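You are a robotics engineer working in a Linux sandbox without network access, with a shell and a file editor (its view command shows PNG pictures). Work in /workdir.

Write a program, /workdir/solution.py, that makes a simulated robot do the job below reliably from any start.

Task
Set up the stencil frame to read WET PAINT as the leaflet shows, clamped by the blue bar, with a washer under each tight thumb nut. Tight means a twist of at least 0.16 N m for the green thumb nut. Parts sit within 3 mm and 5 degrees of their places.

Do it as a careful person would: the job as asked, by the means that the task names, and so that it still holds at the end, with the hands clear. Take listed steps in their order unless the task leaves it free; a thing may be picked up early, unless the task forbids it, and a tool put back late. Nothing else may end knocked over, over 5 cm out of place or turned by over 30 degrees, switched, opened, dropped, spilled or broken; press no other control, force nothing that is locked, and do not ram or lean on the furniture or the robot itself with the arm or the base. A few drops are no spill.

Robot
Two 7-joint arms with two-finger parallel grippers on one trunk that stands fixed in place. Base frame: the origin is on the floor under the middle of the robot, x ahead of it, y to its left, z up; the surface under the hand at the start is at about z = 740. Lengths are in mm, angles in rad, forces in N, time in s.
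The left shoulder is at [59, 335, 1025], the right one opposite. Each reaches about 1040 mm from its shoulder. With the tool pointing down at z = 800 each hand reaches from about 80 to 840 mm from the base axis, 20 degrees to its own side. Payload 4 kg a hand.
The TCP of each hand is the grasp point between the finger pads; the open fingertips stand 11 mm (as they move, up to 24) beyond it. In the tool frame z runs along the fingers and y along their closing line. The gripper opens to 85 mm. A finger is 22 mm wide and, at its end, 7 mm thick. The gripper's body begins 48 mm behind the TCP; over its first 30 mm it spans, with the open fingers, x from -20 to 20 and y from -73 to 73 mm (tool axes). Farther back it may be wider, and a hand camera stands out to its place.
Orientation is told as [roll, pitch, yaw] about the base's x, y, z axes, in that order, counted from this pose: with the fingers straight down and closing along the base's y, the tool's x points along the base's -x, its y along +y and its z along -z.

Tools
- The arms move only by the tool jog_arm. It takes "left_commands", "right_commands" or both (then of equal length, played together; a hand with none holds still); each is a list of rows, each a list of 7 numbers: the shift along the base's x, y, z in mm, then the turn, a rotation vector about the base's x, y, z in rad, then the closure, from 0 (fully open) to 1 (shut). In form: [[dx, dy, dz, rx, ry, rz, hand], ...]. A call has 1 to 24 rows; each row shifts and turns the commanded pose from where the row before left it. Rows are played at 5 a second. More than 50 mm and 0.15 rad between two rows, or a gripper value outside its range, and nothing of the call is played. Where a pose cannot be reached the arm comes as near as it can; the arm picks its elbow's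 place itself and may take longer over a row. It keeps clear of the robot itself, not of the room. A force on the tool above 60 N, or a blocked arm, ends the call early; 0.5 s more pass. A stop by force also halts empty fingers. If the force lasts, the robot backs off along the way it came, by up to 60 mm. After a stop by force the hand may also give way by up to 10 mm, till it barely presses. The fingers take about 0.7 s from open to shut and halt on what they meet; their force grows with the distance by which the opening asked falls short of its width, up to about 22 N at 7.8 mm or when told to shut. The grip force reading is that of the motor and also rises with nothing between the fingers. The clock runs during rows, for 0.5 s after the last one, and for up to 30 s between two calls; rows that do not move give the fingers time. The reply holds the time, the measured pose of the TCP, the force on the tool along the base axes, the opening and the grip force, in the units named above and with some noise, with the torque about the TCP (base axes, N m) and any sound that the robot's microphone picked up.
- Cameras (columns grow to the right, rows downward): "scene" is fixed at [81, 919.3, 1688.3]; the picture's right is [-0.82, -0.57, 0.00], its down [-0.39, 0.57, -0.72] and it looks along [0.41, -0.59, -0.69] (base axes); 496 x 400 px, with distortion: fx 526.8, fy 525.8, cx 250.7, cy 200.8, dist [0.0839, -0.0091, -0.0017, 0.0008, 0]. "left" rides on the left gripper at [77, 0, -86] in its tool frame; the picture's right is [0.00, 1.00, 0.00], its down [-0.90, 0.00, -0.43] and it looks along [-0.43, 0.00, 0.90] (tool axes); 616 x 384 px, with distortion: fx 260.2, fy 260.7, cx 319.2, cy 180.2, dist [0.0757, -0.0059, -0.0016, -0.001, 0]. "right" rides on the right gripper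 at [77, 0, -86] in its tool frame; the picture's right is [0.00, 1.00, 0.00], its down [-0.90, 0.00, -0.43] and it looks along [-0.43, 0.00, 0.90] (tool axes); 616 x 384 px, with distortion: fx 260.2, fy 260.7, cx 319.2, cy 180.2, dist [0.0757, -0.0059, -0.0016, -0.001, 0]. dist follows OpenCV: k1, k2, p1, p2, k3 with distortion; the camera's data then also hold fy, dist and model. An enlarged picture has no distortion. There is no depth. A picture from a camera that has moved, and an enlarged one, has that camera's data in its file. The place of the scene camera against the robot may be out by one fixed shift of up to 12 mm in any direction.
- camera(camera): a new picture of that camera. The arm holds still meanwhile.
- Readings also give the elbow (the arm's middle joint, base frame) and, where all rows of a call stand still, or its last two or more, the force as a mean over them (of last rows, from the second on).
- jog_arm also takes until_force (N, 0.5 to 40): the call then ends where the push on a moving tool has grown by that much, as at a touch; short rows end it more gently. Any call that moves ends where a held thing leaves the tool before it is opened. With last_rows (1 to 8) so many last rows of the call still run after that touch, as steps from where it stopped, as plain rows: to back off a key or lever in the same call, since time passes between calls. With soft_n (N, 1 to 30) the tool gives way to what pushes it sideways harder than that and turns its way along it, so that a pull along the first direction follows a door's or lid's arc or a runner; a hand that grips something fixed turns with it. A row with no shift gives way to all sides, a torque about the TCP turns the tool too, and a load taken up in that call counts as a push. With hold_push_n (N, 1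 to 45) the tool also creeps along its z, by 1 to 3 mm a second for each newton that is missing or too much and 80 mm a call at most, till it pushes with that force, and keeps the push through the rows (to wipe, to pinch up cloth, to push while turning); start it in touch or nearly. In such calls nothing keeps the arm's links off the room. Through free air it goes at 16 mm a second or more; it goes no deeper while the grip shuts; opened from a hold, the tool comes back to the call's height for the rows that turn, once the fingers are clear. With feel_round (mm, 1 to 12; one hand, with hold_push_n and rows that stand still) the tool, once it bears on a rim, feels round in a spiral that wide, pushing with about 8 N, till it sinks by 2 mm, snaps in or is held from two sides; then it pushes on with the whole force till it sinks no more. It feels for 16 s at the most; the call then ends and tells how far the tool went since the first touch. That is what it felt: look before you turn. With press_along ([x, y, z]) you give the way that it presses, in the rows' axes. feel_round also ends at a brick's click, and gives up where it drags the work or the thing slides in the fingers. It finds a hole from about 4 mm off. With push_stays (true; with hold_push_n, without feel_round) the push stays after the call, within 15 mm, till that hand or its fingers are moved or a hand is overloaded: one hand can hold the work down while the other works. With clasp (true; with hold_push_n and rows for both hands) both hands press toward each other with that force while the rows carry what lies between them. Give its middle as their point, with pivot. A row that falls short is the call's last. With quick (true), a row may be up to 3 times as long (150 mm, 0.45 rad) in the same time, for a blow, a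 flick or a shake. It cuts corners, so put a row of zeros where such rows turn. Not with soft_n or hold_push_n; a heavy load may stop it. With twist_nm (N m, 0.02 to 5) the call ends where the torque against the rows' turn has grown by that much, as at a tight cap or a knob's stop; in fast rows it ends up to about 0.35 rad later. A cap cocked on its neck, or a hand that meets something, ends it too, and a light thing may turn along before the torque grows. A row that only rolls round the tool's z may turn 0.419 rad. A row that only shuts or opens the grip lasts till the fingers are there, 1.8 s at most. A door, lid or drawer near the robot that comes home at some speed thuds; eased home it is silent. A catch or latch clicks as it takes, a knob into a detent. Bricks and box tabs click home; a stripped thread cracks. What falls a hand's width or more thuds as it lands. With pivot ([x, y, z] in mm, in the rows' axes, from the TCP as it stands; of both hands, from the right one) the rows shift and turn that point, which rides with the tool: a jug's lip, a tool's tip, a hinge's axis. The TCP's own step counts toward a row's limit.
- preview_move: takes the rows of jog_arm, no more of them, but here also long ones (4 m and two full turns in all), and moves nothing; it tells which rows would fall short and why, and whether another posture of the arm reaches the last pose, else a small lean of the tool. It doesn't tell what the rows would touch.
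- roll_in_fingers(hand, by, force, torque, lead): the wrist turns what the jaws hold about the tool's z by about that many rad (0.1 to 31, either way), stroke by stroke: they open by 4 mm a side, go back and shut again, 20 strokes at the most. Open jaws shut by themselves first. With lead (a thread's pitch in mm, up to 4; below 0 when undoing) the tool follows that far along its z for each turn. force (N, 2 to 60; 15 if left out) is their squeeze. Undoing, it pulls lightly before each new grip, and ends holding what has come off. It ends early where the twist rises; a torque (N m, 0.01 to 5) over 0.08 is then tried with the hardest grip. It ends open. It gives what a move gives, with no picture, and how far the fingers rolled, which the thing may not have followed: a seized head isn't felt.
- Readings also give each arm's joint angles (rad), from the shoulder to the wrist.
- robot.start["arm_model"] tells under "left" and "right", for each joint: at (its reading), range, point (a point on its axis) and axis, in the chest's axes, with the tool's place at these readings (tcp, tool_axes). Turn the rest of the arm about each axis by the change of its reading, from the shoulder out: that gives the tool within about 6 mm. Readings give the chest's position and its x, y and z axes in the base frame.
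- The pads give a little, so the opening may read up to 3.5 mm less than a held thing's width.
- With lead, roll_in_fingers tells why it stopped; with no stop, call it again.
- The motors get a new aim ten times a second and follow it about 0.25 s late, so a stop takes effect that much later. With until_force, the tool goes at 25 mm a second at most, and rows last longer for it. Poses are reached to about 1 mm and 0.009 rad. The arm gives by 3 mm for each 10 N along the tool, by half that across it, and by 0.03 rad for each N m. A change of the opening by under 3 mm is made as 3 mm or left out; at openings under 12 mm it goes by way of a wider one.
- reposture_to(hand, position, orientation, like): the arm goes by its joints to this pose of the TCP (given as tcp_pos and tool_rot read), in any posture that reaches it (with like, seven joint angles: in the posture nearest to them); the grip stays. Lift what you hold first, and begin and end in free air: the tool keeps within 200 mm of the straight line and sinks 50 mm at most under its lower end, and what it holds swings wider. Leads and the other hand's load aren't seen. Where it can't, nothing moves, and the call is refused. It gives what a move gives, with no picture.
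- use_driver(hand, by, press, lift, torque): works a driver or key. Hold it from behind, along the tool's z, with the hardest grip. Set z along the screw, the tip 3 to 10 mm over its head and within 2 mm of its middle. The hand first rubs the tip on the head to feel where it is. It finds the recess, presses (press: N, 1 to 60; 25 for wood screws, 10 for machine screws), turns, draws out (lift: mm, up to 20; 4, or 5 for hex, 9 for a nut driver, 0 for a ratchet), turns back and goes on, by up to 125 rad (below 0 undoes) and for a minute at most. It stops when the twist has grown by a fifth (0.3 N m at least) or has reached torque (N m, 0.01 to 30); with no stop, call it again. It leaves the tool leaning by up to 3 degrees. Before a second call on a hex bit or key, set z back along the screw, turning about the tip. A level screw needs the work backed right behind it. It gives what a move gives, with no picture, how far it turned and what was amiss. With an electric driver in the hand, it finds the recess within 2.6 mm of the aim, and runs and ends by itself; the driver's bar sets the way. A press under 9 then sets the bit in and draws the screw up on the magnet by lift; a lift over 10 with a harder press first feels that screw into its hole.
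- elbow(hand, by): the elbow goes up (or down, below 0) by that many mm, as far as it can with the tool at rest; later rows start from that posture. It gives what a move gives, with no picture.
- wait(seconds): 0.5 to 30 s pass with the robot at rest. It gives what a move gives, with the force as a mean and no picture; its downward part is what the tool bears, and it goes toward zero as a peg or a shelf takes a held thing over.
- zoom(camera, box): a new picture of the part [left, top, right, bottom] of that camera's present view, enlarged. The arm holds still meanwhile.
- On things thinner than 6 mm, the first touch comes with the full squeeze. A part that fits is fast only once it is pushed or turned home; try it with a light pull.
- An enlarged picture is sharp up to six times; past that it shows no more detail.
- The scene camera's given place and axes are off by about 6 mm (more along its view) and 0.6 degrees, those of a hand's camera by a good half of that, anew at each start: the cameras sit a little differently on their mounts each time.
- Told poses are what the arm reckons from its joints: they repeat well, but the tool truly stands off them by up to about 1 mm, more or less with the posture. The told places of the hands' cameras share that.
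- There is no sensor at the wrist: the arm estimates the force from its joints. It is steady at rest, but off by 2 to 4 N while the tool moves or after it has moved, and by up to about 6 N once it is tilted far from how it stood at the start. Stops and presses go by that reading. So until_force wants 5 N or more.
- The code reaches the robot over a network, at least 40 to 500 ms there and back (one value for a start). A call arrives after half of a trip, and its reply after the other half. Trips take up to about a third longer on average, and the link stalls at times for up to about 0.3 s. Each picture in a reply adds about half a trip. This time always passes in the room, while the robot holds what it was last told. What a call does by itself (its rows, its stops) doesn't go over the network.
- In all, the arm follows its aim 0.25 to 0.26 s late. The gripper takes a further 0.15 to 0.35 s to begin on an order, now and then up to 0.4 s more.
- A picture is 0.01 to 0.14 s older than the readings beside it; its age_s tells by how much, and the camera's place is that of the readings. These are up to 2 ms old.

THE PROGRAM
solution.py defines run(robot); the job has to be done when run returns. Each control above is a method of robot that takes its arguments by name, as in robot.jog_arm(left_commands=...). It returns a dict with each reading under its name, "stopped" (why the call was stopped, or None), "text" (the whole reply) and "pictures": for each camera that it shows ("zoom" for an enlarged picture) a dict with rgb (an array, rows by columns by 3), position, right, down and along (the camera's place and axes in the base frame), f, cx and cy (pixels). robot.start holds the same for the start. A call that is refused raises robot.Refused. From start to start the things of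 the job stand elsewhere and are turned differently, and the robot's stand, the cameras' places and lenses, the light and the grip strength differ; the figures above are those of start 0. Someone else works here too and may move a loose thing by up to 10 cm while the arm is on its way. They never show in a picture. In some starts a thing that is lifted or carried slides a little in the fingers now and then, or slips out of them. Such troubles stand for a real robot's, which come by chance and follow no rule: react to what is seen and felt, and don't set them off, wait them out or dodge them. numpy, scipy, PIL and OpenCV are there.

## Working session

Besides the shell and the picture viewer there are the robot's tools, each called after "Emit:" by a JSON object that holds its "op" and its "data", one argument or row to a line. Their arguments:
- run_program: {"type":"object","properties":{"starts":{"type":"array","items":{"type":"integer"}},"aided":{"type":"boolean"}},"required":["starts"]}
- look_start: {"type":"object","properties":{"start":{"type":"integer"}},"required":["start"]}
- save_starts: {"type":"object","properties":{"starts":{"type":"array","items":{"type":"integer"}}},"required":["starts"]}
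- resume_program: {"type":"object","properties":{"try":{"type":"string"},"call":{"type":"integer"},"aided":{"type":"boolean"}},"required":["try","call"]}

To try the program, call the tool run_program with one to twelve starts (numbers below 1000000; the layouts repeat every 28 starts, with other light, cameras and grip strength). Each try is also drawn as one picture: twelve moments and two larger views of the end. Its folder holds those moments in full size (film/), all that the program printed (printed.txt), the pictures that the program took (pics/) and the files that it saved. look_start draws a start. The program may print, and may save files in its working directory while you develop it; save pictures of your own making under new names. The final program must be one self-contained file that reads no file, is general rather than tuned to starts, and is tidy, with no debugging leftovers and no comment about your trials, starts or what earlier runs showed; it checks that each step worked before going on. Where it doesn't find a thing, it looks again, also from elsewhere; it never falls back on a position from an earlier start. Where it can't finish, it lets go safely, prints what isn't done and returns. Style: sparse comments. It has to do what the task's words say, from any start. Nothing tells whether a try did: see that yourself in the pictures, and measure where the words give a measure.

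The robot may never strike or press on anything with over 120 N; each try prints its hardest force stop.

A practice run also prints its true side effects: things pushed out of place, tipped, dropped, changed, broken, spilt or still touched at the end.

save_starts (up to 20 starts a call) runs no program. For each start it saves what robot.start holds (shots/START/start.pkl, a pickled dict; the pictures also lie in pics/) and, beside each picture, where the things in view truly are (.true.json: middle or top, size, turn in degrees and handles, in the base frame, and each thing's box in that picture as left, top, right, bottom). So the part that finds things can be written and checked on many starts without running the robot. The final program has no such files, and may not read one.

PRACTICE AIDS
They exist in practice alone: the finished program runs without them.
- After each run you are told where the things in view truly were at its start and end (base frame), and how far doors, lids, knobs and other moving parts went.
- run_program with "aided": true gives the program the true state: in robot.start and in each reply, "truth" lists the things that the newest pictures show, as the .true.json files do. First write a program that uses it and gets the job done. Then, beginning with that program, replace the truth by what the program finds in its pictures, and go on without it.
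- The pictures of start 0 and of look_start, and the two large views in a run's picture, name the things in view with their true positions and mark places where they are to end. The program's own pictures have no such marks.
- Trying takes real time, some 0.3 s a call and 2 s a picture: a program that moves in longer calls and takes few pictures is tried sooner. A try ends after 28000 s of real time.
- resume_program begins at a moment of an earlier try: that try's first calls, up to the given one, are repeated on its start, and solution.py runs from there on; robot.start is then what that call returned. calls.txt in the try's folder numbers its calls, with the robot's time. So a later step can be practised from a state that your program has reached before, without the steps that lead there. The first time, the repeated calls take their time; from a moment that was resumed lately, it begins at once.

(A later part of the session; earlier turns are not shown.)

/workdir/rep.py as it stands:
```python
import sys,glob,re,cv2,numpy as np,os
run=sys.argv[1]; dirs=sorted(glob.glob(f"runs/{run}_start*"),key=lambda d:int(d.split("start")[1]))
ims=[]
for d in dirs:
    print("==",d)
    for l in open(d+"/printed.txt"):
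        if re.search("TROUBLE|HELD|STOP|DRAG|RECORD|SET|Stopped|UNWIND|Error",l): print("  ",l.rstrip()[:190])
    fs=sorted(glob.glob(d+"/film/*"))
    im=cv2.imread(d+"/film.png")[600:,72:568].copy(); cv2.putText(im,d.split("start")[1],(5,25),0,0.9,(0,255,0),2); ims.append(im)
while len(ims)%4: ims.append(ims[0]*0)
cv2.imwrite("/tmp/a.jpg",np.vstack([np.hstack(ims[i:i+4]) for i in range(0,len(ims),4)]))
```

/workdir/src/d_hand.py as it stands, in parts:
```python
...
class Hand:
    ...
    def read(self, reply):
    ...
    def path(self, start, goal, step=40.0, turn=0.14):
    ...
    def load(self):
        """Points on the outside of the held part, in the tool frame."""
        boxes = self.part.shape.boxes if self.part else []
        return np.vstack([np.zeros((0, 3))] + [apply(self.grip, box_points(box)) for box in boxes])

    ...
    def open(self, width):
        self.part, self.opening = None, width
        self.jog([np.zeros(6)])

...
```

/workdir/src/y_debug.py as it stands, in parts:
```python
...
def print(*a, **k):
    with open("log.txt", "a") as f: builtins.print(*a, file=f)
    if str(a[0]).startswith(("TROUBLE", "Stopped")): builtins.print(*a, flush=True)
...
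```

Emit:
{"op": "run_program", "data": {
  "starts": [21,22,23,24,25,26,27,57,58,59,60,61]
}}

```text
start 21: the program ran to its end; ended at 1216 s after 533 calls; force stops 0; side effects: none; picture: runs/059_start21/film.png
truly, at the start (base frame, mm): stencil frame middle [613.0, 150.0, 761.0], turned -91.0 degrees; letter stencil middle [732.0, 21.0, 748.0], turned -103.0 degrees; letter stencil middle [705.0, 303.0, 748.0], turned 7.0 degrees; letter stencil middle [759.0, -205.0, 748.0], turned 126.0 degrees; blank stencil middle [752.0, 169.0, 748.0], turned -86.0 degrees; letter stencil middle [670.0, 545.0, 748.0], turned 139.0 degrees; letter stencil middle [746.0, -79.0, 748.0], turned -105.0 degrees; letter stencil middle [721.0, 229.0, 748.0], turned -90.0 degrees; letter stencil middle [803.0, 423.0, 748.0], turned 56.0 degrees; letter stencil middle [725.0, 98.0, 748.0], turned -92.0 degrees; blue clamp bar middle [499.0, 143.0, 746.0], turned -84.0 degrees; steel washer middle [702.0, 425.0, 757.0], turned 77.0 degrees; steel washer middle [559.0, -153.0, 757.0], turned 71.0 degrees; green thumb nut middle [514.0, 391.0, 748.0], turned 82.0 degrees; green thumb nut middle [591.0, -93.0, 748.0], turned -97.0 degrees; washer rest middle [559.0, -153.0, 748.0], turned -109.0 degrees
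truly, at the end (base frame, mm): stencil frame middle [613.0, 150.0, 761.0], turned -91.0 degrees; letter stencil middle [616.0, 298.0, 759.0], turned -91.0 degrees; letter stencil middle [615.0, 261.0, 759.0], turned -92.0 degrees; letter stencil middle [610.0, 2.0, 759.0], turned -92.0 degrees; blank stencil middle [613.0, 187.0, 759.0], turned -91.0 degrees; letter stencil middle [613.0, 150.0, 759.0], turned -92.0 degrees; letter stencil middle [612.0, 113.0, 759.0], turned -92.0 degrees; letter stencil middle [612.0, 76.0, 759.0], turned -92.0 degrees; letter stencil middle [611.0, 39.0, 759.0], turned -91.0 degrees; letter stencil middle [615.0, 224.0, 759.0], turned -92.0 degrees; blue clamp bar middle [631.0, 150.0, 759.0], turned 89.0 degrees; steel washer middle [636.0, 339.0, 766.0], turned -1.0 degrees; green thumb nut middle [636.0, 339.0, 775.0], turned 43.0 degrees; green thumb nut middle [626.0, -41.0, 775.0], turned 0.0 degrees; washer rest middle [559.0, -153.0, 748.0], turned -109.0 degrees; orange end disc middle [570.0, -290.0, 745.0], turned 90.0 degrees

start 22: the program ran to its end; ended at 1149 s after 523 calls; force stops 0; side effects: none; picture: runs/059_start22/film.png
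truly, at the start (base frame, mm): stencil frame middle [613.0, 160.0, 761.0], turned -90.0 degrees; letter stencil middle [718.0, 24.0, 748.0], turned -94.0 degrees; letter stencil middle [715.0, 295.0, 748.0], turned -119.0 degrees; letter stencil middle [803.0, -125.0, 748.0], turned -123.0 degrees; blank stencil middle [730.0, 173.0, 748.0], turned -92.0 degrees; letter stencil middle [788.0, 516.0, 748.0], turned -97.0 degrees; letter stencil middle [733.0, -36.0, 748.0], turned -86.0 degrees; letter stencil middle [735.0, 229.0, 748.0], turned -92.0 degrees; letter stencil middle [729.0, 368.0, 748.0], turned -98.0 degrees; letter stencil middle [732.0, 98.0, 748.0], turned -76.0 degrees; blue clamp bar middle [511.0, 153.0, 746.0], turned -88.0 degrees; steel washer middle [608.0, 475.0, 757.0], turned 64.0 degrees; steel washer middle [516.0, -121.0, 757.0], turned 69.0 degrees; green thumb nut middle [437.0, 343.0, 748.0], turned -65.0 degrees; green thumb nut middle [573.0, -168.0, 748.0], turned 83.0 degrees; orange end disc middle [570.0, -290.0, 745.0], turned 90.0 degrees
truly, at the end (base frame, mm): stencil frame middle [612.0, 161.0, 761.0], turned -90.0 degrees; letter stencil middle [611.0, 308.0, 759.0], turned -90.0 degrees; letter stencil middle [612.0, 272.0, 759.0], turned -90.0 degrees; letter stencil middle [612.0, 12.0, 759.0], turned -91.0 degrees; blank stencil middle [612.0, 198.0, 759.0], turned -90.0 degrees; letter stencil middle [612.0, 160.0, 759.0], turned -90.0 degrees; letter stencil middle [612.0, 124.0, 759.0], turned -90.0 degrees; letter stencil middle [612.0, 87.0, 759.0], turned -90.0 degrees; letter stencil middle [612.0, 50.0, 759.0], turned -90.0 degrees; letter stencil middle [612.0, 235.0, 759.0], turned -90.0 degrees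; blue clamp bar middle [630.0, 161.0, 759.0], turned 90.0 degrees; steel washer middle [631.0, 350.0, 766.0], turned 180.0 degrees; steel washer middle [630.0, -29.0, 766.0], turned 180.0 degrees; green thumb nut middle [630.0, 351.0, 775.0], turned 0.0 degrees; green thumb nut middle [629.0, -29.0, 775.0], turned 125.0 degrees; orange end disc middle [570.0, -290.0, 745.0], turned 90.0 degrees

start 23: the program ran to its end; ended at 1084 s after 521 calls; force stops 0; side effects: none; picture: runs/059_start23/film.png
truly, at the start (base frame, mm): stencil frame middle [563.0, 136.0, 761.0], turned -91.0 degrees; letter stencil middle [696.0, -18.0, 748.0], turned -88.0 degrees; letter stencil middle [704.0, 249.0, 748.0], turned -78.0 degrees; letter stencil middle [670.0, -209.0, 748.0], turned -28.0 degrees; blank stencil middle [702.0, 113.0, 748.0], turned -97.0 degrees; letter stencil middle [732.0, 493.0, 748.0], turned -9.0 degrees; letter stencil middle [649.0, -105.0, 748.0], turned 4.0 degrees; letter stencil middle [670.0, 180.0, 748.0], turned -92.0 degrees; letter stencil middle [693.0, 384.0, 748.0], turned -170.0 degrees; letter stencil middle [700.0, 41.0, 748.0], turned -79.0 degrees; blue clamp bar middle [446.0, 40.0, 746.0], turned -81.0 degrees; steel washer middle [618.0, 405.0, 757.0], turned 67.0 degrees; steel washer middle [585.0, -142.0, 757.0], turned 104.0 degrees; green thumb nut middle [553.0, 400.0, 748.0], turned -8.0 degrees; green thumb nut middle [532.0, -198.0, 748.0], turned 93.0 degrees; washer rest middle [585.0, -142.0, 748.0], turned -76.0 degrees
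truly, at the end (base frame, mm): stencil frame middle [563.0, 136.0, 761.0], turned -91.0 degrees; letter stencil middle [565.0, 284.0, 759.0], turned -91.0 degrees; letter stencil middle [564.0, 248.0, 759.0], turned -91.0 degrees; letter stencil middle [560.0, -12.0, 759.0], turned -91.0 degrees; blank stencil middle [563.0, 174.0, 759.0], turned -91.0 degrees; letter stencil middle [562.0, 136.0, 759.0], turned -92.0 degrees; letter stencil middle [562.0, 100.0, 759.0], turned -91.0 degrees; letter stencil middle [562.0, 62.0, 759.0], turned -91.0 degrees; letter stencil middle [561.0, 25.0, 759.0], turned -90.0 degrees; letter stencil middle [564.0, 210.0, 759.0], turned -91.0 degrees; blue clamp bar middle [582.0, 136.0, 759.0], turned -91.0 degrees; steel washer middle [583.0, 326.0, 766.0], turned 179.0 degrees; green thumb nut middle [584.0, 326.0, 775.0], turned -32.0 degrees; green thumb nut middle [578.0, -54.0, 775.0], turned -162.0 degrees; washer rest middle [585.0, -142.0, 748.0], turned -76.0 degrees; orange end disc middle [520.0, -340.0, 745.0], turned 90.0 degrees

start 24: the program ran to its end; ended at 1287 s after 554 calls; force stops 0; side effects: none; picture: runs/059_start24/film.png
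truly, at the start (base frame, mm): stencil frame middle [572.0, 86.0, 761.0], turned -93.0 degrees; letter stencil middle [682.0, -28.0, 748.0], turned -92.0 degrees; letter stencil middle [685.0, 256.0, 748.0], turned -89.0 degrees; letter stencil middle [752.0, -230.0, 748.0], turned -116.0 degrees; blank stencil middle [691.0, 113.0, 748.0], turned -90.0 degrees; letter stencil middle [741.0, 428.0, 748.0], turned -34.0 degrees; letter stencil middle [695.0, -134.0, 748.0], turned -103.0 degrees; letter stencil middle [691.0, 199.0, 748.0], turned -94.0 degrees; letter stencil middle [673.0, 350.0, 748.0], turned -88.0 degrees; letter stencil middle [685.0, 37.0, 748.0], turned -90.0 degrees; blue clamp bar middle [478.0, 104.0, 746.0], turned -89.0 degrees; steel washer middle [592.0, 392.0, 757.0], turned 87.0 degrees; steel washer middle [575.0, -187.0, 757.0], turned 91.0 degrees; green thumb nut middle [492.0, 369.0, 748.0], turned -21.0 degrees; green thumb nut middle [486.0, -225.0, 748.0], turned 1.0 degrees; washer rest middle [592.0, 392.0, 748.0], turned -93.0 degrees
truly, at the end (base frame, mm): stencil frame middle [572.0, 86.0, 761.0], turned -93.0 degrees; letter stencil middle [579.0, 234.0, 759.0], turned -93.0 degrees; letter stencil middle [577.0, 197.0, 759.0], turned -93.0 degrees; letter stencil middle [564.0, -62.0, 759.0], turned -93.0 degrees; blank stencil middle [573.0, 123.0, 759.0], turned -93.0 degrees; letter stencil middle [572.0, 86.0, 759.0], turned -93.0 degrees; letter stencil middle [570.0, 50.0, 759.0], turned -93.0 degrees; letter stencil middle [568.0, 13.0, 759.0], turned -93.0 degrees; letter stencil middle [567.0, -25.0, 759.0], turned -93.0 degrees; letter stencil middle [575.0, 160.0, 759.0], turned -93.0 degrees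; blue clamp bar middle [590.0, 85.0, 759.0], turned -93.0 degrees; steel washer middle [600.0, 274.0, 766.0], turned -3.0 degrees; green thumb nut middle [599.0, 275.0, 775.0], turned -62.0 degrees; green thumb nut middle [580.0, -105.0, 775.0], turned -83.0 degrees; washer rest middle [592.0, 392.0, 748.0], turned -93.0 degrees; washer rest middle [575.0, -187.0, 748.0], turned -89.0 degrees

start 25: the program ran to its end; ended at 1085 s after 481 calls; force stops 0; side effects: none; picture: runs/059_start25/film.png
truly, at the start (base frame, mm): stencil frame middle [615.0, 162.0, 761.0], turned -89.0 degrees; letter stencil middle [735.0, 26.0, 748.0], turned -90.0 degrees; letter stencil middle [719.0, 299.0, 748.0], turned -92.0 degrees; letter stencil middle [625.0, -189.0, 748.0], turned -160.0 degrees; blank stencil middle [738.0, 158.0, 748.0], turned -92.0 degrees; letter stencil middle [743.0, 452.0, 748.0], turned 36.0 degrees; letter stencil middle [725.0, -53.0, 748.0], turned -77.0 degrees; letter stencil middle [729.0, 234.0, 748.0], turned -77.0 degrees; letter stencil middle [723.0, 362.0, 748.0], turned -86.0 degrees; letter stencil middle [730.0, 88.0, 748.0], turned -102.0 degrees; blue clamp bar middle [488.0, 119.0, 746.0], turned -93.0 degrees; steel washer middle [645.0, 446.0, 757.0], turned 81.0 degrees; steel washer middle [642.0, -89.0, 757.0], turned 90.0 degrees; green thumb nut middle [488.0, 362.0, 748.0], turned -43.0 degrees; green thumb nut middle [514.0, -139.0, 748.0], turned 138.0 degrees; orange end disc middle [570.0, -290.0, 745.0], turned 90.0 degrees
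truly, at the end (base frame, mm): stencil frame middle [615.0, 162.0, 761.0], turned -89.0 degrees; letter stencil middle [612.0, 311.0, 759.0], turned -89.0 degrees; letter stencil middle [614.0, 273.0, 759.0], turned -89.0 degrees; letter stencil middle [617.0, 14.0, 759.0], turned -88.0 degrees; blank stencil middle [614.0, 199.0, 759.0], turned -90.0 degrees; letter stencil middle [615.0, 162.0, 759.0], turned -89.0 degrees; letter stencil middle [615.0, 126.0, 759.0], turned -89.0 degrees; letter stencil middle [616.0, 89.0, 759.0], turned -89.0 degrees; letter stencil middle [617.0, 51.0, 759.0], turned -89.0 degrees; letter stencil middle [614.0, 237.0, 759.0], turned -89.0 degrees; blue clamp bar middle [633.0, 163.0, 759.0], turned 91.0 degrees; steel washer middle [631.0, 352.0, 766.0], turned 1.0 degrees; green thumb nut middle [630.0, 353.0, 775.0], turned -95.0 degrees; green thumb nut middle [636.0, -27.0, 775.0], turned 66.0 degrees; orange end disc middle [570.0, -290.0, 745.0], turned 90.0 degrees; narrow blue ring middle [580.0, -375.0, 746.0], turned 90.0 degrees

start 26: the program ran to its end; ended at 1156 s after 533 calls; force stops 0; side effects: none; picture: runs/059_start26/film.png
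truly, at the start (base frame, mm): stencil frame middle [618.0, 179.0, 761.0], turned -86.0 degrees; letter stencil middle [745.0, 25.0, 748.0], turned 99.0 degrees; letter stencil middle [742.0, 308.0, 748.0], turned -82.0 degrees; letter stencil middle [765.0, -152.0, 748.0], turned 40.0 degrees; blank stencil middle [748.0, 159.0, 748.0], turned -78.0 degrees; letter stencil middle [866.0, 448.0, 748.0], turned -119.0 degrees; letter stencil middle [737.0, -69.0, 748.0], turned -82.0 degrees; letter stencil middle [748.0, 225.0, 748.0], turned -91.0 degrees; letter stencil middle [753.0, 380.0, 748.0], turned -85.0 degrees; letter stencil middle [753.0, 97.0, 748.0], turned -95.0 degrees; blue clamp bar middle [485.0, 76.0, 746.0], turned 91.0 degrees; steel washer middle [666.0, 457.0, 757.0], turned 75.0 degrees; steel washer middle [610.0, -155.0, 757.0], turned 123.0 degrees; green thumb nut middle [505.0, 446.0, 748.0], turned 17.0 degrees; green thumb nut middle [605.0, -87.0, 748.0], turned 98.0 degrees; orange end disc middle [570.0, -290.0, 745.0], turned 90.0 degrees
truly, at the end (base frame, mm): stencil frame middle [617.0, 179.0, 761.0], turned -86.0 degrees; letter stencil middle [606.0, 327.0, 759.0], turned -86.0 degrees; letter stencil middle [609.0, 290.0, 759.0], turned -86.0 degrees; letter stencil middle [627.0, 31.0, 759.0], turned -86.0 degrees; blank stencil middle [614.0, 216.0, 759.0], turned -86.0 degrees; letter stencil middle [617.0, 179.0, 759.0], turned -86.0 degrees; letter stencil middle [619.0, 142.0, 759.0], turned -87.0 degrees; letter stencil middle [622.0, 105.0, 759.0], turned -86.0 degrees; letter stencil middle [625.0, 69.0, 759.0], turned -87.0 degrees; letter stencil middle [611.0, 253.0, 759.0], turned -86.0 degrees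; blue clamp bar middle [635.0, 180.0, 759.0], turned -86.0 degrees; steel washer middle [622.0, 369.0, 766.0], turned -177.0 degrees; steel washer middle [649.0, -9.0, 766.0], turned -176.0 degrees; green thumb nut middle [621.0, 370.0, 775.0], turned 135.0 degrees; green thumb nut middle [648.0, -9.0, 775.0], turned 156.0 degrees; orange end disc middle [570.0, -290.0, 745.0], turned 90.0 degrees

start 27: the program ran to its end; ended at 1137 s after 545 calls; force stops 0; side effects: none; picture: runs/059_start27/film.png
truly, at the start (base frame, mm): stencil frame middle [549.0, 90.0, 761.0], turned -90.0 degrees; letter stencil middle [711.0, -23.0, 748.0], turned -95.0 degrees; letter stencil middle [692.0, 244.0, 748.0], turned -97.0 degrees; letter stencil middle [632.0, -247.0, 748.0], turned 42.0 degrees; blank stencil middle [670.0, 105.0, 748.0], turned -90.0 degrees; letter stencil middle [767.0, 468.0, 748.0], turned -6.0 degrees; letter stencil middle [702.0, -133.0, 748.0], turned 71.0 degrees; letter stencil middle [678.0, 174.0, 748.0], turned -91.0 degrees; letter stencil middle [712.0, 349.0, 748.0], turned -57.0 degrees; letter stencil middle [694.0, 48.0, 748.0], turned -90.0 degrees; blue clamp bar middle [356.0, 127.0, 746.0], turned -61.0 degrees; steel washer middle [629.0, 365.0, 757.0], turned 113.0 degrees; steel washer middle [587.0, -156.0, 757.0], turned 96.0 degrees; green thumb nut middle [602.0, 472.0, 748.0], turned 172.0 degrees; green thumb nut middle [451.0, -99.0, 748.0], turned 89.0 degrees; orange end disc middle [520.0, -340.0, 745.0], turned 90.0 degrees
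truly, at the end (base frame, mm): stencil frame middle [549.0, 90.0, 761.0], turned -90.0 degrees; letter stencil middle [549.0, 239.0, 759.0], turned -90.0 degrees; letter stencil middle [549.0, 201.0, 759.0], turned -90.0 degrees; letter stencil middle [550.0, -57.0, 759.0], turned -90.0 degrees; blank stencil middle [549.0, 128.0, 759.0], turned -90.0 degrees; letter stencil middle [549.0, 90.0, 759.0], turned -90.0 degrees; letter stencil middle [550.0, 53.0, 759.0], turned -90.0 degrees; letter stencil middle [550.0, 17.0, 759.0], turned -89.0 degrees; letter stencil middle [550.0, -21.0, 759.0], turned -90.0 degrees; letter stencil middle [548.0, 165.0, 759.0], turned -90.0 degrees; blue clamp bar middle [568.0, 90.0, 759.0], turned -90.0 degrees; steel washer middle [567.0, 280.0, 766.0], turned -180.0 degrees; green thumb nut middle [566.0, 280.0, 775.0], turned 109.0 degrees; green thumb nut middle [568.0, -100.0, 775.0], turned 114.0 degrees; orange end disc middle [520.0, -340.0, 745.0], turned 90.0 degrees; short black spacer middle [605.0, -340.0, 745.0], turned 90.0 degrees

start 57: the program ran to its end; ended at 1289 s after 531 calls; force stops 0; side effects: none; picture: runs/059_start57/film.png
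truly, at the start (base frame, mm): stencil frame middle [576.0, 231.0, 761.0], turned -89.0 degrees; letter stencil middle [696.0, 81.0, 748.0], turned -94.0 degrees; letter stencil middle [681.0, 337.0, 748.0], turned -91.0 degrees; letter stencil middle [770.0, -80.0, 748.0], turned 55.0 degrees; blank stencil middle [697.0, 195.0, 748.0], turned -92.0 degrees; letter stencil middle [761.0, 503.0, 748.0], turned 53.0 degrees; letter stencil middle [689.0, 15.0, 748.0], turned -101.0 degrees; letter stencil middle [689.0, 256.0, 748.0], turned -84.0 degrees; letter stencil middle [686.0, 396.0, 748.0], turned -85.0 degrees; letter stencil middle [693.0, 139.0, 748.0], turned -89.0 degrees; blue clamp bar middle [397.0, 197.0, 746.0], turned -81.0 degrees; steel washer middle [653.0, 508.0, 757.0], turned 59.0 degrees; steel washer middle [632.0, -83.0, 757.0], turned 86.0 degrees; green thumb nut middle [593.0, 572.0, 748.0], turned -135.0 degrees; green thumb nut middle [507.0, -52.0, 748.0], turned 99.0 degrees; orange end disc middle [520.0, -240.0, 745.0], turned 90.0 degrees
truly, at the end (base frame, mm): stencil frame middle [576.0, 231.0, 761.0], turned -89.0 degrees; letter stencil middle [574.0, 379.0, 759.0], turned -90.0 degrees; letter stencil middle [575.0, 342.0, 759.0], turned -90.0 degrees; letter stencil middle [579.0, 83.0, 759.0], turned -89.0 degrees; blank stencil middle [576.0, 268.0, 759.0], turned -90.0 degrees; letter stencil middle [577.0, 231.0, 759.0], turned -89.0 degrees; letter stencil middle [577.0, 194.0, 759.0], turned -89.0 degrees; letter stencil middle [577.0, 157.0, 759.0], turned -89.0 degrees; letter stencil middle [579.0, 120.0, 759.0], turned -89.0 degrees; letter stencil middle [575.0, 305.0, 759.0], turned -89.0 degrees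; blue clamp bar middle [594.0, 232.0, 759.0], turned 91.0 degrees; steel washer middle [593.0, 421.0, 766.0], turned 180.0 degrees; green thumb nut middle [592.0, 421.0, 775.0], turned 179.0 degrees; green thumb nut middle [597.0, 41.0, 775.0], turned -146.0 degrees; orange end disc middle [520.0, -240.0, 745.0], turned 90.0 degrees; washer rest middle [632.0, -83.0, 748.0], turned -94.0 degrees

start 58: the program ran to its end; ended at 1272 s after 533 calls; force stops 0; side effects: none; picture: runs/059_start58/film.png
truly, at the start (base frame, mm): stencil frame middle [622.0, 143.0, 761.0], turned -89.0 degrees; letter stencil middle [754.0, 17.0, 748.0], turned -93.0 degrees; letter stencil middle [732.0, 309.0, 748.0], turned -87.0 degrees; letter stencil middle [759.0, -163.0, 748.0], turned 53.0 degrees; blank stencil middle [742.0, 164.0, 748.0], turned -91.0 degrees; letter stencil middle [754.0, 489.0, 748.0], turned 80.0 degrees; letter stencil middle [734.0, -76.0, 748.0], turned -64.0 degrees; letter stencil middle [731.0, 237.0, 748.0], turned -115.0 degrees; letter stencil middle [737.0, 396.0, 748.0], turned -96.0 degrees; letter stencil middle [747.0, 101.0, 748.0], turned 96.0 degrees; blue clamp bar middle [536.0, 65.0, 746.0], turned -92.0 degrees; steel washer middle [638.0, 410.0, 757.0], turned 80.0 degrees; steel washer middle [650.0, -151.0, 757.0], turned 78.0 degrees; green thumb nut middle [601.0, 485.0, 748.0], turned 116.0 degrees; green thumb nut middle [598.0, -133.0, 748.0], turned 90.0 degrees; orange end disc middle [570.0, -290.0, 745.0], turned 90.0 degrees
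truly, at the end (base frame, mm): stencil frame middle [622.0, 142.0, 761.0], turned -89.0 degrees; letter stencil middle [619.0, 290.0, 759.0], turned -89.0 degrees; letter stencil middle [620.0, 253.0, 759.0], turned -89.0 degrees; letter stencil middle [626.0, -6.0, 759.0], turned -89.0 degrees; blank stencil middle [622.0, 179.0, 759.0], turned -89.0 degrees; letter stencil middle [622.0, 142.0, 759.0], turned -89.0 degrees; letter stencil middle [623.0, 105.0, 759.0], turned -89.0 degrees; letter stencil middle [624.0, 69.0, 759.0], turned -89.0 degrees; letter stencil middle [624.0, 31.0, 759.0], turned -89.0 degrees; letter stencil middle [620.0, 216.0, 759.0], turned -89.0 degrees; blue clamp bar middle [640.0, 142.0, 759.0], turned -89.0 degrees; steel washer middle [637.0, 332.0, 766.0], turned 1.0 degrees; green thumb nut middle [636.0, 333.0, 775.0], turned 80.0 degrees; green thumb nut middle [645.0, -47.0, 775.0], turned 144.0 degrees; orange end disc middle [570.0, -290.0, 745.0], turned 90.0 degrees; washer rest middle [650.0, -151.0, 748.0], turned -102.0 degrees

start 59: the program ran to its end; ended at 1594 s after 770 calls; force stops 0; side effects: none; picture: runs/059_start59/film.png
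truly, at the start (base frame, mm): stencil frame middle [613.0, 160.0, 761.0], turned -90.0 degrees; letter stencil middle [739.0, 23.0, 748.0], turned -90.0 degrees; letter stencil middle [730.0, 292.0, 748.0], turned -84.0 degrees; letter stencil middle [598.0, -190.0, 748.0], turned 37.0 degrees; blank stencil middle [729.0, 163.0, 748.0], turned -106.0 degrees; letter stencil middle [685.0, 523.0, 748.0], turned -95.0 degrees; letter stencil middle [748.0, -66.0, 748.0], turned -93.0 degrees; letter stencil middle [741.0, 230.0, 748.0], turned -87.0 degrees; letter stencil middle [769.0, 387.0, 748.0], turned 51.0 degrees; letter stencil middle [719.0, 90.0, 748.0], turned -105.0 degrees; blue clamp bar middle [508.0, 174.0, 746.0], turned -98.0 degrees; steel washer middle [649.0, 465.0, 757.0], turned 90.0 degrees; steel washer middle [725.0, -132.0, 757.0], turned 99.0 degrees; green thumb nut middle [593.0, 465.0, 748.0], turned -179.0 degrees; green thumb nut middle [639.0, -114.0, 748.0], turned 4.0 degrees; orange end disc middle [570.0, -290.0, 745.0], turned 90.0 degrees
truly, at the end (base frame, mm): stencil frame middle [612.0, 160.0, 761.0], turned -90.0 degrees; letter stencil middle [612.0, 308.0, 759.0], turned -90.0 degrees; letter stencil middle [612.0, 271.0, 759.0], turned -90.0 degrees; letter stencil middle [613.0, 12.0, 759.0], turned -91.0 degrees; blank stencil middle [612.0, 197.0, 759.0], turned -90.0 degrees; letter stencil middle [612.0, 160.0, 759.0], turned -91.0 degrees; letter stencil middle [612.0, 123.0, 759.0], turned -90.0 degrees; letter stencil middle [612.0, 86.0, 759.0], turned -90.0 degrees; letter stencil middle [613.0, 49.0, 759.0], turned -91.0 degrees; letter stencil middle [613.0, 234.0, 759.0], turned -90.0 degrees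; blue clamp bar middle [631.0, 160.0, 759.0], turned 90.0 degrees; steel washer middle [631.0, 350.0, 766.0], turned -23.0 degrees; green thumb nut middle [630.0, 350.0, 775.0], turned -116.0 degrees; green thumb nut middle [631.0, -30.0, 775.0], turned 46.0 degrees; orange end disc middle [570.0, -290.0, 745.0], turned 90.0 degrees; short black spacer middle [655.0, -290.0, 745.0], turned 90.0 degrees

start 60: the program ran to its end; ended at 1364 s after 541 calls; force stops 0; side effects: none; picture: runs/059_start60/film.png
truly, at the start (base frame, mm): stencil frame middle [563.0, 210.0, 761.0], turned -90.0 degrees; letter stencil middle [682.0, 72.0, 748.0], turned -92.0 degrees; letter stencil middle [674.0, 354.0, 748.0], turned -89.0 degrees; letter stencil middle [855.0, -39.0, 748.0], turned -160.0 degrees; blank stencil middle [668.0, 199.0, 748.0], turned -87.0 degrees; letter stencil middle [599.0, 535.0, 748.0], turned 84.0 degrees; letter stencil middle [673.0, -52.0, 748.0], turned -13.0 degrees; letter stencil middle [675.0, 289.0, 748.0], turned -95.0 degrees; letter stencil middle [684.0, 457.0, 748.0], turned 174.0 degrees; letter stencil middle [685.0, 137.0, 748.0], turned -84.0 degrees; blue clamp bar middle [465.0, 230.0, 746.0], turned -93.0 degrees; steel washer middle [532.0, 467.0, 757.0], turned 111.0 degrees; steel washer middle [574.0, -96.0, 757.0], turned 89.0 degrees; green thumb nut middle [442.0, 530.0, 748.0], turned 144.0 degrees; green thumb nut middle [502.0, -49.0, 748.0], turned 107.0 degrees; washer rest middle [532.0, 467.0, 748.0], turned -69.0 degrees
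truly, at the end (base frame, mm): stencil frame middle [561.0, 210.0, 761.0], turned -90.0 degrees; letter stencil middle [561.0, 357.0, 759.0], turned -90.0 degrees; letter stencil middle [561.0, 321.0, 759.0], turned -90.0 degrees; letter stencil middle [562.0, 62.0, 759.0], turned -90.0 degrees; blank stencil middle [561.0, 247.0, 759.0], turned -90.0 degrees; letter stencil middle [561.0, 210.0, 759.0], turned -90.0 degrees; letter stencil middle [561.0, 173.0, 759.0], turned -90.0 degrees; letter stencil middle [561.0, 136.0, 759.0], turned -90.0 degrees; letter stencil middle [562.0, 99.0, 759.0], turned -90.0 degrees; letter stencil middle [561.0, 284.0, 759.0], turned -90.0 degrees; blue clamp bar middle [580.0, 211.0, 759.0], turned 90.0 degrees; steel washer middle [580.0, 400.0, 766.0], turned 0.0 degrees; green thumb nut middle [579.0, 400.0, 775.0], turned 94.0 degrees; green thumb nut middle [580.0, 20.0, 775.0], turned 160.0 degrees; washer rest middle [532.0, 467.0, 748.0], turned -69.0 degrees; stencil leaflet middle [848.0, 293.0, 873.0], turned -87.0 degrees

start 61: the program ran to its end; ended at 1227 s after 555 calls; force stops 0; side effects: none; picture: runs/059_start61/film.png
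truly, at the start (base frame, mm): stencil frame middle [607.0, 184.0, 761.0], turned -89.0 degrees; letter stencil middle [740.0, 13.0, 748.0], turned -83.0 degrees; letter stencil middle [718.0, 289.0, 748.0], turned -81.0 degrees; letter stencil middle [788.0, -196.0, 748.0], turned -118.0 degrees; blank stencil middle [735.0, 153.0, 748.0], turned -100.0 degrees; letter stencil middle [711.0, 490.0, 748.0], turned 4.0 degrees; letter stencil middle [736.0, -53.0, 748.0], turned -97.0 degrees; letter stencil middle [718.0, 222.0, 748.0], turned -80.0 degrees; letter stencil middle [758.0, 387.0, 748.0], turned 104.0 degrees; letter stencil middle [715.0, 74.0, 748.0], turned 97.0 degrees; blue clamp bar middle [499.0, 166.0, 746.0], turned -81.0 degrees; steel washer middle [520.0, 443.0, 757.0], turned 68.0 degrees; steel washer middle [556.0, -135.0, 757.0], turned 89.0 degrees; green thumb nut middle [557.0, 506.0, 748.0], turned 53.0 degrees; green thumb nut middle [640.0, -104.0, 748.0], turned -61.0 degrees; washer rest middle [556.0, -135.0, 748.0], turned -91.0 degrees
truly, at the end (base frame, mm): stencil frame middle [606.0, 184.0, 761.0], turned -89.0 degrees; letter stencil middle [603.0, 332.0, 759.0], turned -89.0 degrees; letter stencil middle [604.0, 295.0, 759.0], turned -89.0 degrees; letter stencil middle [610.0, 36.0, 759.0], turned -89.0 degrees; blank stencil middle [606.0, 221.0, 759.0], turned -89.0 degrees; letter stencil middle [606.0, 184.0, 759.0], turned -89.0 degrees; letter stencil middle [607.0, 147.0, 759.0], turned -89.0 degrees; letter stencil middle [609.0, 110.0, 759.0], turned -89.0 degrees; letter stencil middle [609.0, 73.0, 759.0], turned -89.0 degrees; letter stencil middle [605.0, 259.0, 759.0], turned -89.0 degrees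; blue clamp bar middle [625.0, 185.0, 759.0], turned 91.0 degrees; steel washer middle [621.0, 374.0, 766.0], turned -179.0 degrees; green thumb nut middle [620.0, 374.0, 775.0], turned -141.0 degrees; green thumb nut middle [629.0, -6.0, 775.0], turned -17.0 degrees; washer rest middle [556.0, -135.0, 748.0], turned -91.0 degrees; orange end disc middle [570.0, -290.0, 745.0], turned 90.0 degrees
```

```bash
cd /workdir; ls runs/059_start21 runs/059_start21/film; cat runs/059_start*/printed.txt; python rep.py 059 >/dev/null; for d in runs/059_start*; do echo $d $(grep -c "left the tool" $d/calls.txt) $(grep -c "torque asked" $d/calls.txt); done; tail -25 runs/059_start21/calls.txt | cut -c1-220
```

```text
runs/059_start21:
calls.txt
film
film.png
pics
printed.txt
solution.py

runs/059_start21/film:
00_0s.png
01_38s.png
02_83s.png
03_122s.png
04_173s.png
05_244s.png
06_305s.png
07_422s.png
08_582s.png
09_854s.png
10_1037s.png
11_1216s.png
runs/059_start21 0 0
runs/059_start22 0 0
runs/059_start23 0 0
runs/059_start24 0 0
runs/059_start25 0 0
runs/059_start26 0 0
runs/059_start27 0 0
runs/059_start57 0 0
runs/059_start58 0 0
runs/059_start59 0 0
runs/059_start60 0 0
runs/059_start61 0 0
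509 1115.4 s roll_in_fingers
510 1123.4 s roll_in_fingers
511 1132.0 s roll_in_fingers
512 1133.4 s jog_arm
513 1133.7 s camera
514 1134.2 s zoom
515 1140.0 s jog_arm
516 1141.3 s jog_arm
517 1144.4 s jog_arm
518 1144.7 s camera
519 1145.1 s zoom
520 1146.3 s jog_arm
521 1148.3 s jog_arm
522 1160.0 s roll_in_fingers
523 1168.9 s roll_in_fingers
524 1169.9 s jog_arm
525 1170.8 s jog_arm
526 1186.2 s roll_in_fingers
527 1202.0 s roll_in_fingers
528 1203.4 s jog_arm
529 1203.7 s camera
530 1204.2 s zoom
531 1208.4 s jog_arm
532 1212.0 s jog_arm
533 1215.8 s jog_arm
```

View /tmp/a.jpg

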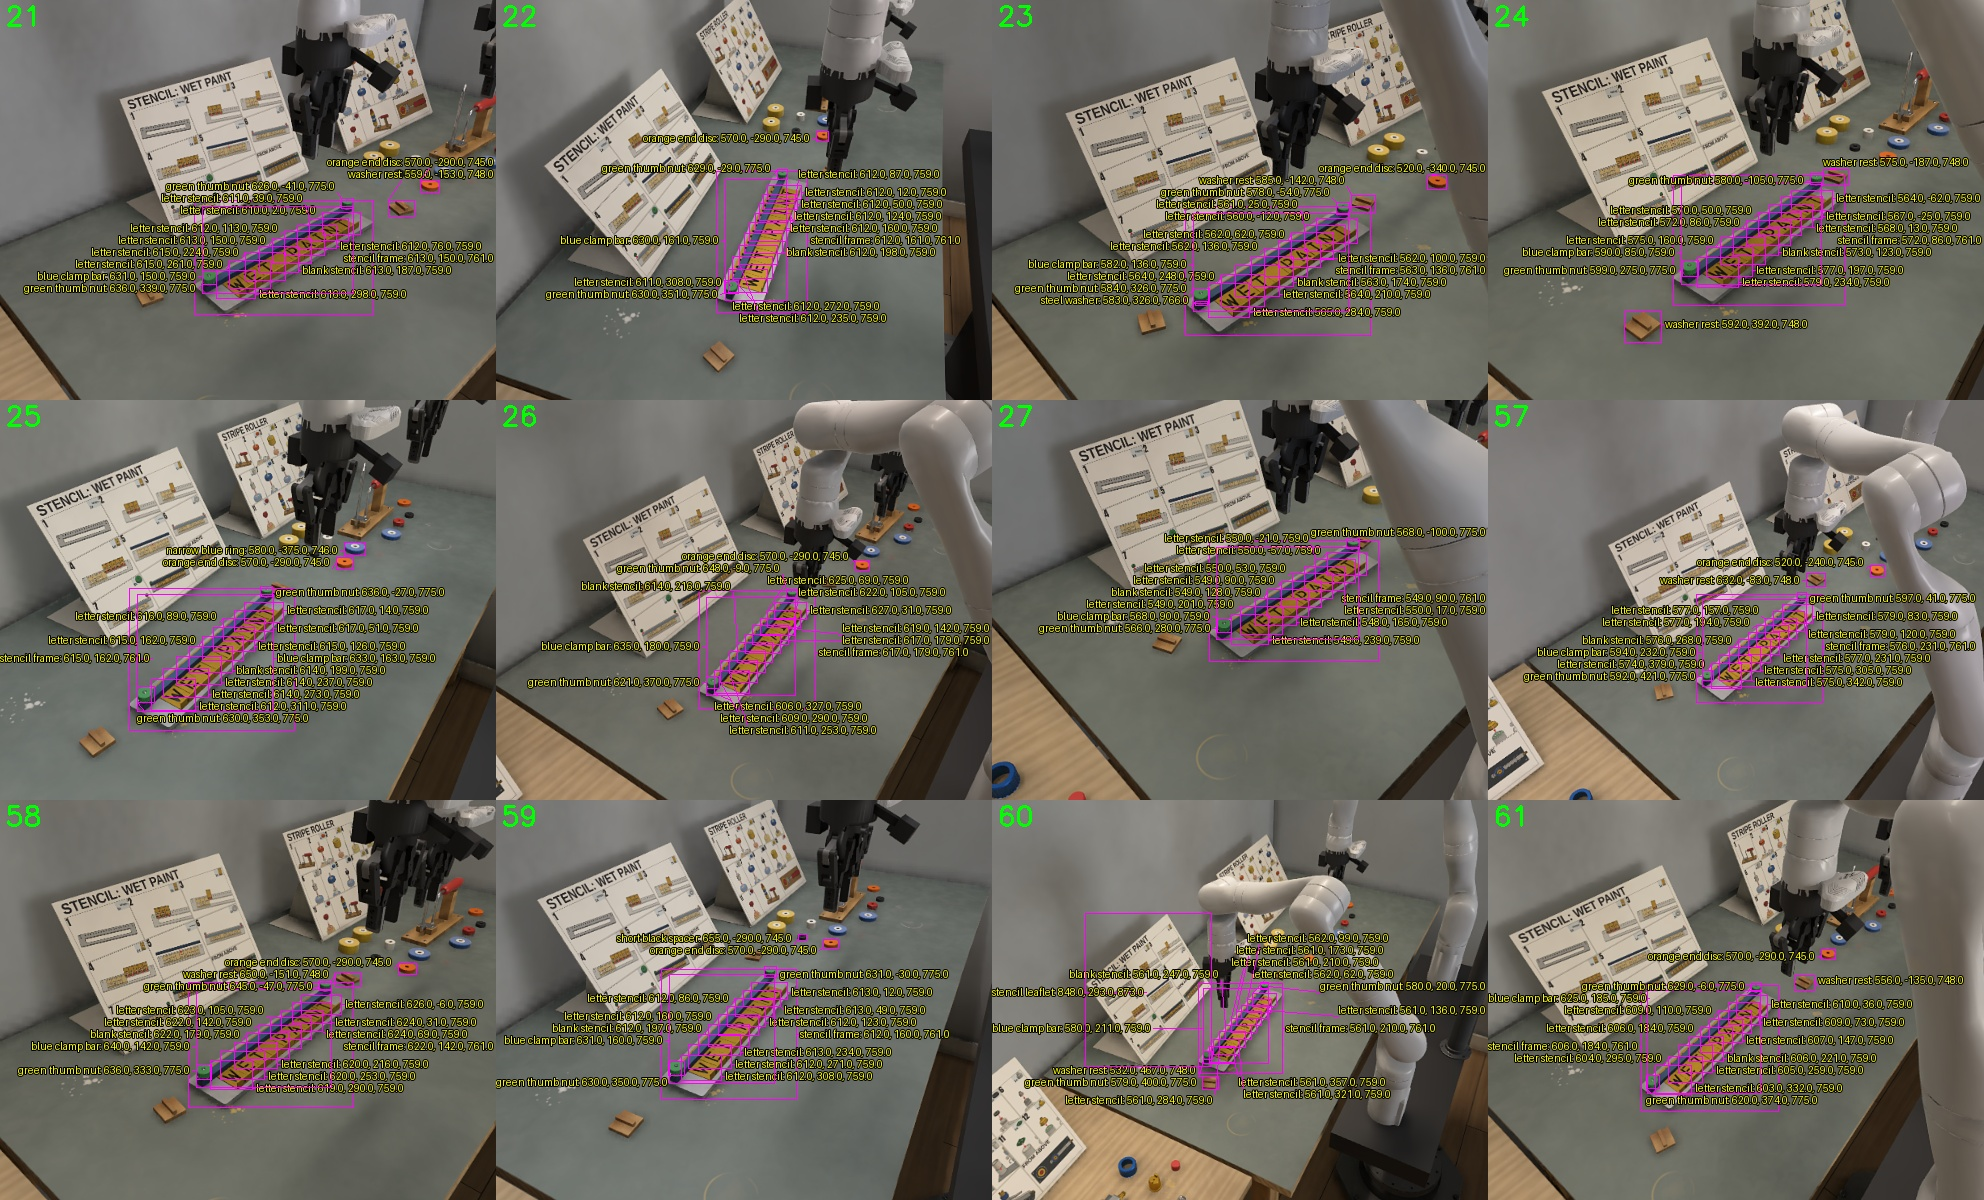

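```bash
cd /workdir && ls runs/059_start59/pics | head -8; ls runs/059_start59/pics | wc -l; cat runs/059_start59/pics/$(ls runs/059_start59/pics | grep json | sed -n 30p); python - <<'EOF'
import glob, cv2, numpy as np, os
rows = []
for d in sorted(glob.glob("runs/059_start*"), key=lambda d: int(d.split("start")[1])):
    z = sorted(f for f in glob.glob(d + "/pics/*") if "zoom" in f and not f.endswith("json"))
    z = sorted(z, key=lambda f: int(os.path.basename(f).split("_")[0]))
    w = sorted((f for f in glob.glob(d + "/pics/*") if "zoom" not in f and not f.endswith("json")), key=lambda f: int(os.path.basename(f).split("_")[0]))
    ims = [cv2.resize(cv2.imread(f), (308, 192), interpolation=cv2.INTER_AREA) for f in (z[-3], z[-1], w[-1])]
    im = np.hstack(ims).copy(); cv2.putText(im, d.split("start")[1], (5, 25), 0, 0.9, (0, 0, 255), 2); rows.append(im)
cv2.imwrite("/tmp/a.jpg", np.vstack([np.hstack(rows[i:i + 2]) for i in range(0, 12, 2)]), [cv2.IMWRITE_JPEG_QUALITY, 90])
EOF
```

```text
000_left.json
000_left.png
000_right.json
000_right.png
000_scene.json
000_scene.png
004_left.json
004_left.png
542
{"position": [617.8, 91.0, 976.5], "right": [0.9976, -0.0699, 0.0002], "down": [-0.0631, -0.8989, 0.4337], "along": [-0.0301, -0.4326, -0.9011], "f": 260.2, "cx": 319.2, "cy": 180.2, "fy": 260.7, "dist": [0.0757, -0.0059, -0.0016, -0.001, 0], "model": "radial", "age_s": 0.109}
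```

View /tmp/a.jpg

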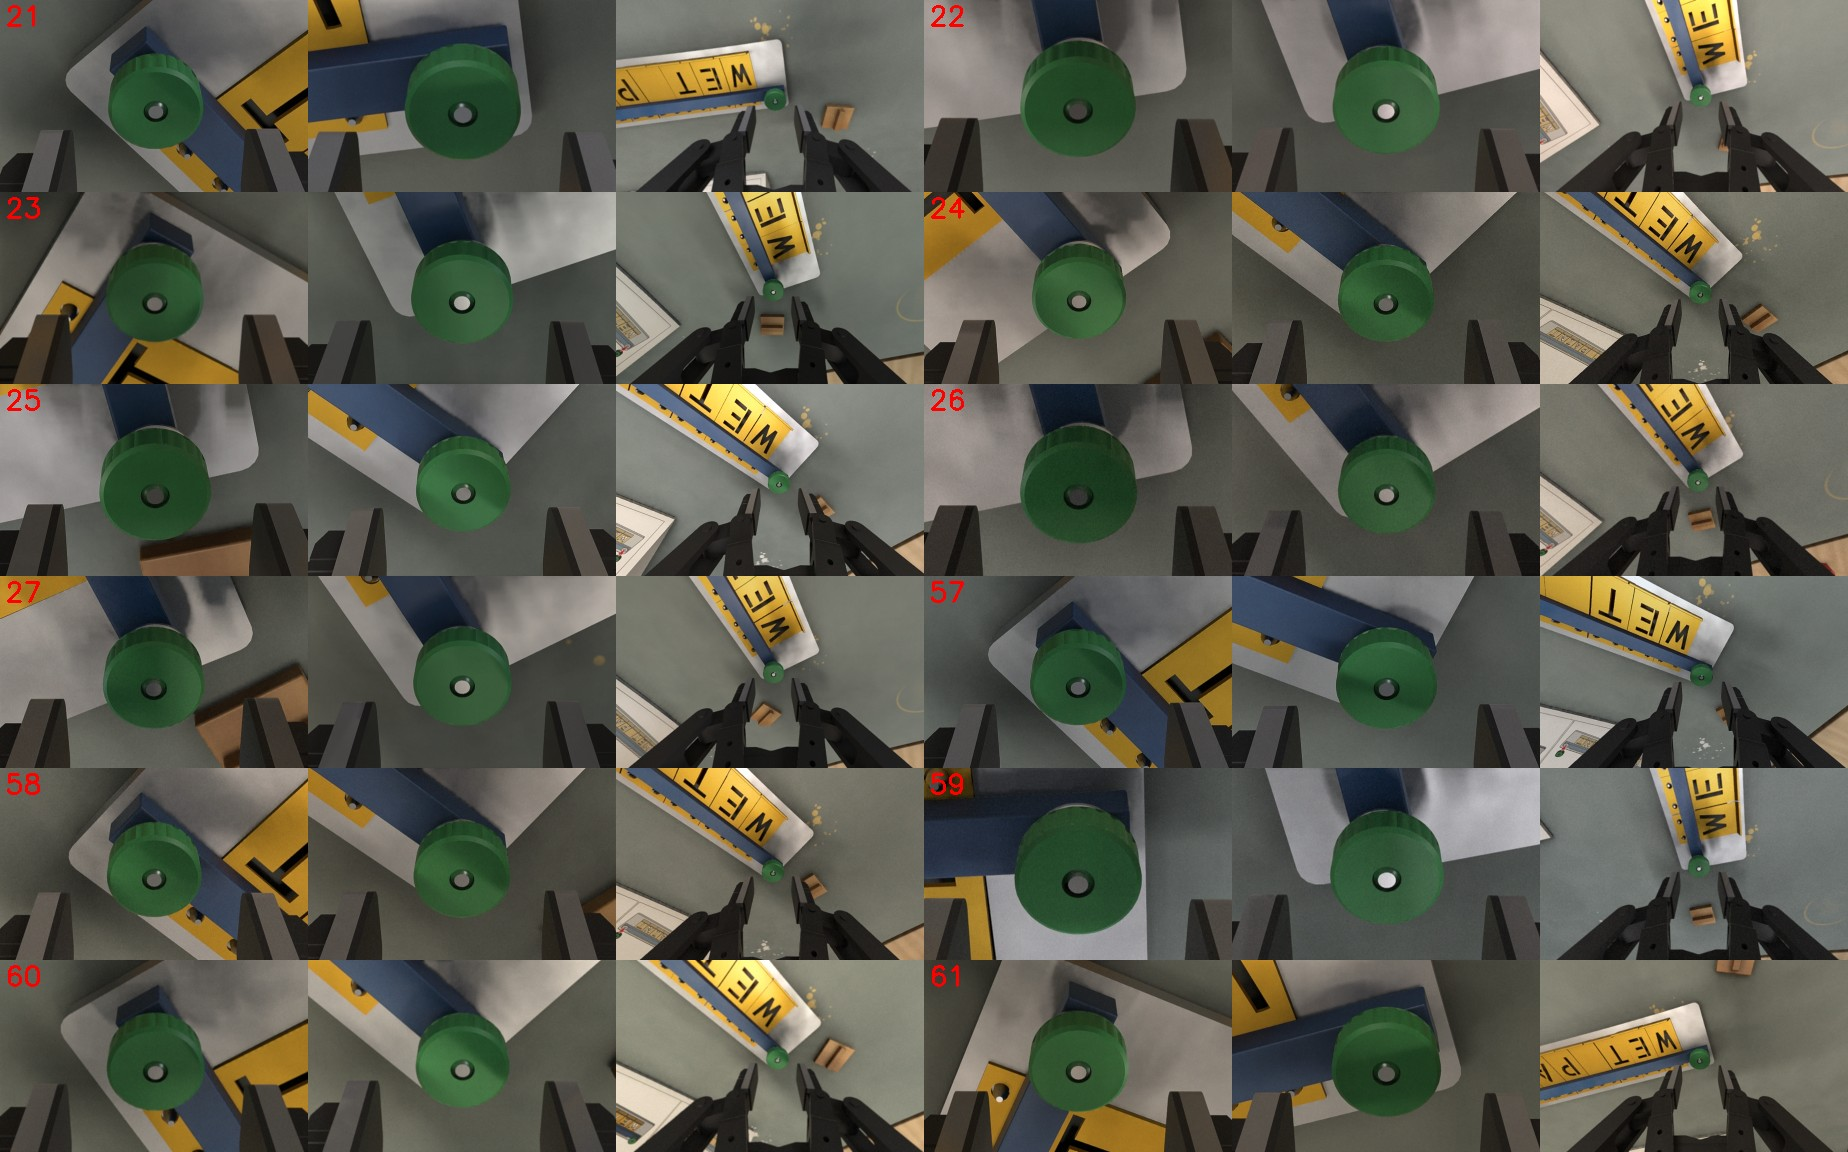

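```bash
cd /workdir && cat > tl.py <<'EOF'
import glob, json, os, sys
def pics(d):
    out = []
    for f in glob.glob(d + "/pics/*.json"):
        n, cam = os.path.basename(f)[:-5].split("_")[:2]
        out.append((int(n), cam, json.load(open(f))["position"], f[:-5] + ".png"))
    return sorted(out)
if __name__ == "__main__":
  for d in sorted(glob.glob("runs/%s_start*" % sys.argv[1]), key=lambda d: int(d.split("start")[1])):
    ps = pics(d); calls = open(d + "/calls.txt").read().splitlines()
    first = next(n for n, cam, p, _ in ps if n > 45 and cam != "zoom" and p[2] < 960)
    high = [(n, cam[0], [round(v) for v in p]) for n, cam, p, _ in ps if n > first and cam != "zoom" and p[2] > 995]
    print(d, len(calls), "first", first, "rolls", sum("roll_in" in c for c in calls), "reposture", sum("repost" in c for c in calls), high)
EOF
python tl.py 059
```

```text
runs/059_start21 533 first 69 rolls 18 reposture 0 []
runs/059_start22 523 first 67 rolls 19 reposture 0 []
runs/059_start23 521 first 69 rolls 19 reposture 0 []
runs/059_start24 554 first 70 rolls 19 reposture 0 []
runs/059_start25 481 first 66 rolls 19 reposture 0 []
runs/059_start26 533 first 69 rolls 19 reposture 0 [(412, 'l', [459, 392, 1100]), (419, 'l', [313, 388, 1116]), (421, 'l', [266, 157, 1116]), (425, 'l', [430, 145, 1091])]
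runs/059_start27 545 first 69 rolls 19 reposture 0 [(198, 'l', [772, 454, 1032]), (269, 'l', [589, -14, 1026])]
runs/059_start57 531 first 70 rolls 20 reposture 0 [(206, 'l', [687, 455, 1021]), (453, 'l', [590, 509, 1026])]
runs/059_start58 533 first 69 rolls 20 reposture 0 [(200, 'l', [722, 534, 1027])]
runs/059_start59 770 first 70 rolls 19 reposture 0 [(201, 'l', [659, 323, 1026]), (213, 'l', [636, 437, 1026]), (316, 'l', [739, 331, 1033]), (452, 'l', [705, 461, 1026]), (532, 'l', [640, 553, 1026]), (576, 'l', [654, 430, 1026]), (588, 'l', [675, 443, 1026]), (598, 'l', [682, 452, 1025]), (610, 'l', [689, 485, 1026]), (626, 'l', [594, 550, 1026]), (640, 'l', [616, 568, 1026]), (655, 'l', [616, 573, 1027]), (668, 'l', [630, 584, 1026])]
runs/059_start60 541 first 72 rolls 19 reposture 0 [(319, 'r', [406, 18, 1026])]
runs/059_start61 555 first 70 rolls 18 reposture 0 [(102, 'l', [732, 228, 1027]), (239, 'r', [627, -55, 1013]), (250, 'r', [678, -127, 1016])]
```

```bash
cd /workdir && cat > tl2.py <<'EOF'
from tl import *
import cv2, numpy as np
d, lo, hi = sys.argv[1], int(sys.argv[2]), int(sys.argv[3])
ims = []
for n, cam, p, f in pics(d):
    if lo <= n <= hi and (len(sys.argv) < 5 or eval(sys.argv[4])):
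        im = cv2.resize(cv2.imread(f), (308, 192), interpolation=cv2.INTER_AREA)
        cv2.putText(im, "%d %s z%d" % (n, cam[0], p[2]), (5, 18), 0, 0.6, (0, 0, 255), 2); ims.append(im)
while len(ims) % 6: ims.append(ims[0] * 0)
cv2.imwrite("/tmp/a.jpg", np.vstack([np.hstack(ims[i:i + 6]) for i in range(0, len(ims), 6)]), [cv2.IMWRITE_JPEG_QUALITY, 90]); print(len(ims))
EOF
python tl2.py runs/059_start59 430 700 "cam == 'zoom'"
```

```text
72
```

View /tmp/a.jpg

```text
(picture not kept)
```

```bash
cd /workdir && cat > tl3.py <<'EOF'
from tl import *
import cv2, numpy as np
rows = []
for spec in sys.argv[2:]:
    s, n0 = spec.split(":"); n0 = int(n0)
    ps = [p for p in pics("runs/%s_start%s" % (sys.argv[1], s)) if p[1] != "zoom"]
    k = next(i for i, p in enumerate(ps) if p[0] == n0)
    ims = []
    for n, cam, p, f in ps[k - 1:k + 2]:
        im = cv2.resize(cv2.imread(f), (308, 192), interpolation=cv2.INTER_AREA)
        cv2.putText(im, "%s: %d %s z%d" % (s, n, cam[0], p[2]), (5, 18), 0, 0.6, (0, 0, 255), 2); ims.append(im)
    rows.append(np.hstack(ims))
if len(rows) % 2: rows.append(rows[0] * 0)
cv2.imwrite("/tmp/a.jpg", np.vstack([np.hstack(rows[i:i + 2]) for i in range(0, len(rows), 2)]), [cv2.IMWRITE_JPEG_QUALITY, 92])
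EOF
python tl3.py 059 26:412 27:198 27:269 57:206 57:453 58:200 59:201 59:213 59:316 60:319 61:102 61:239 61:250
```

```text
(no output)
```

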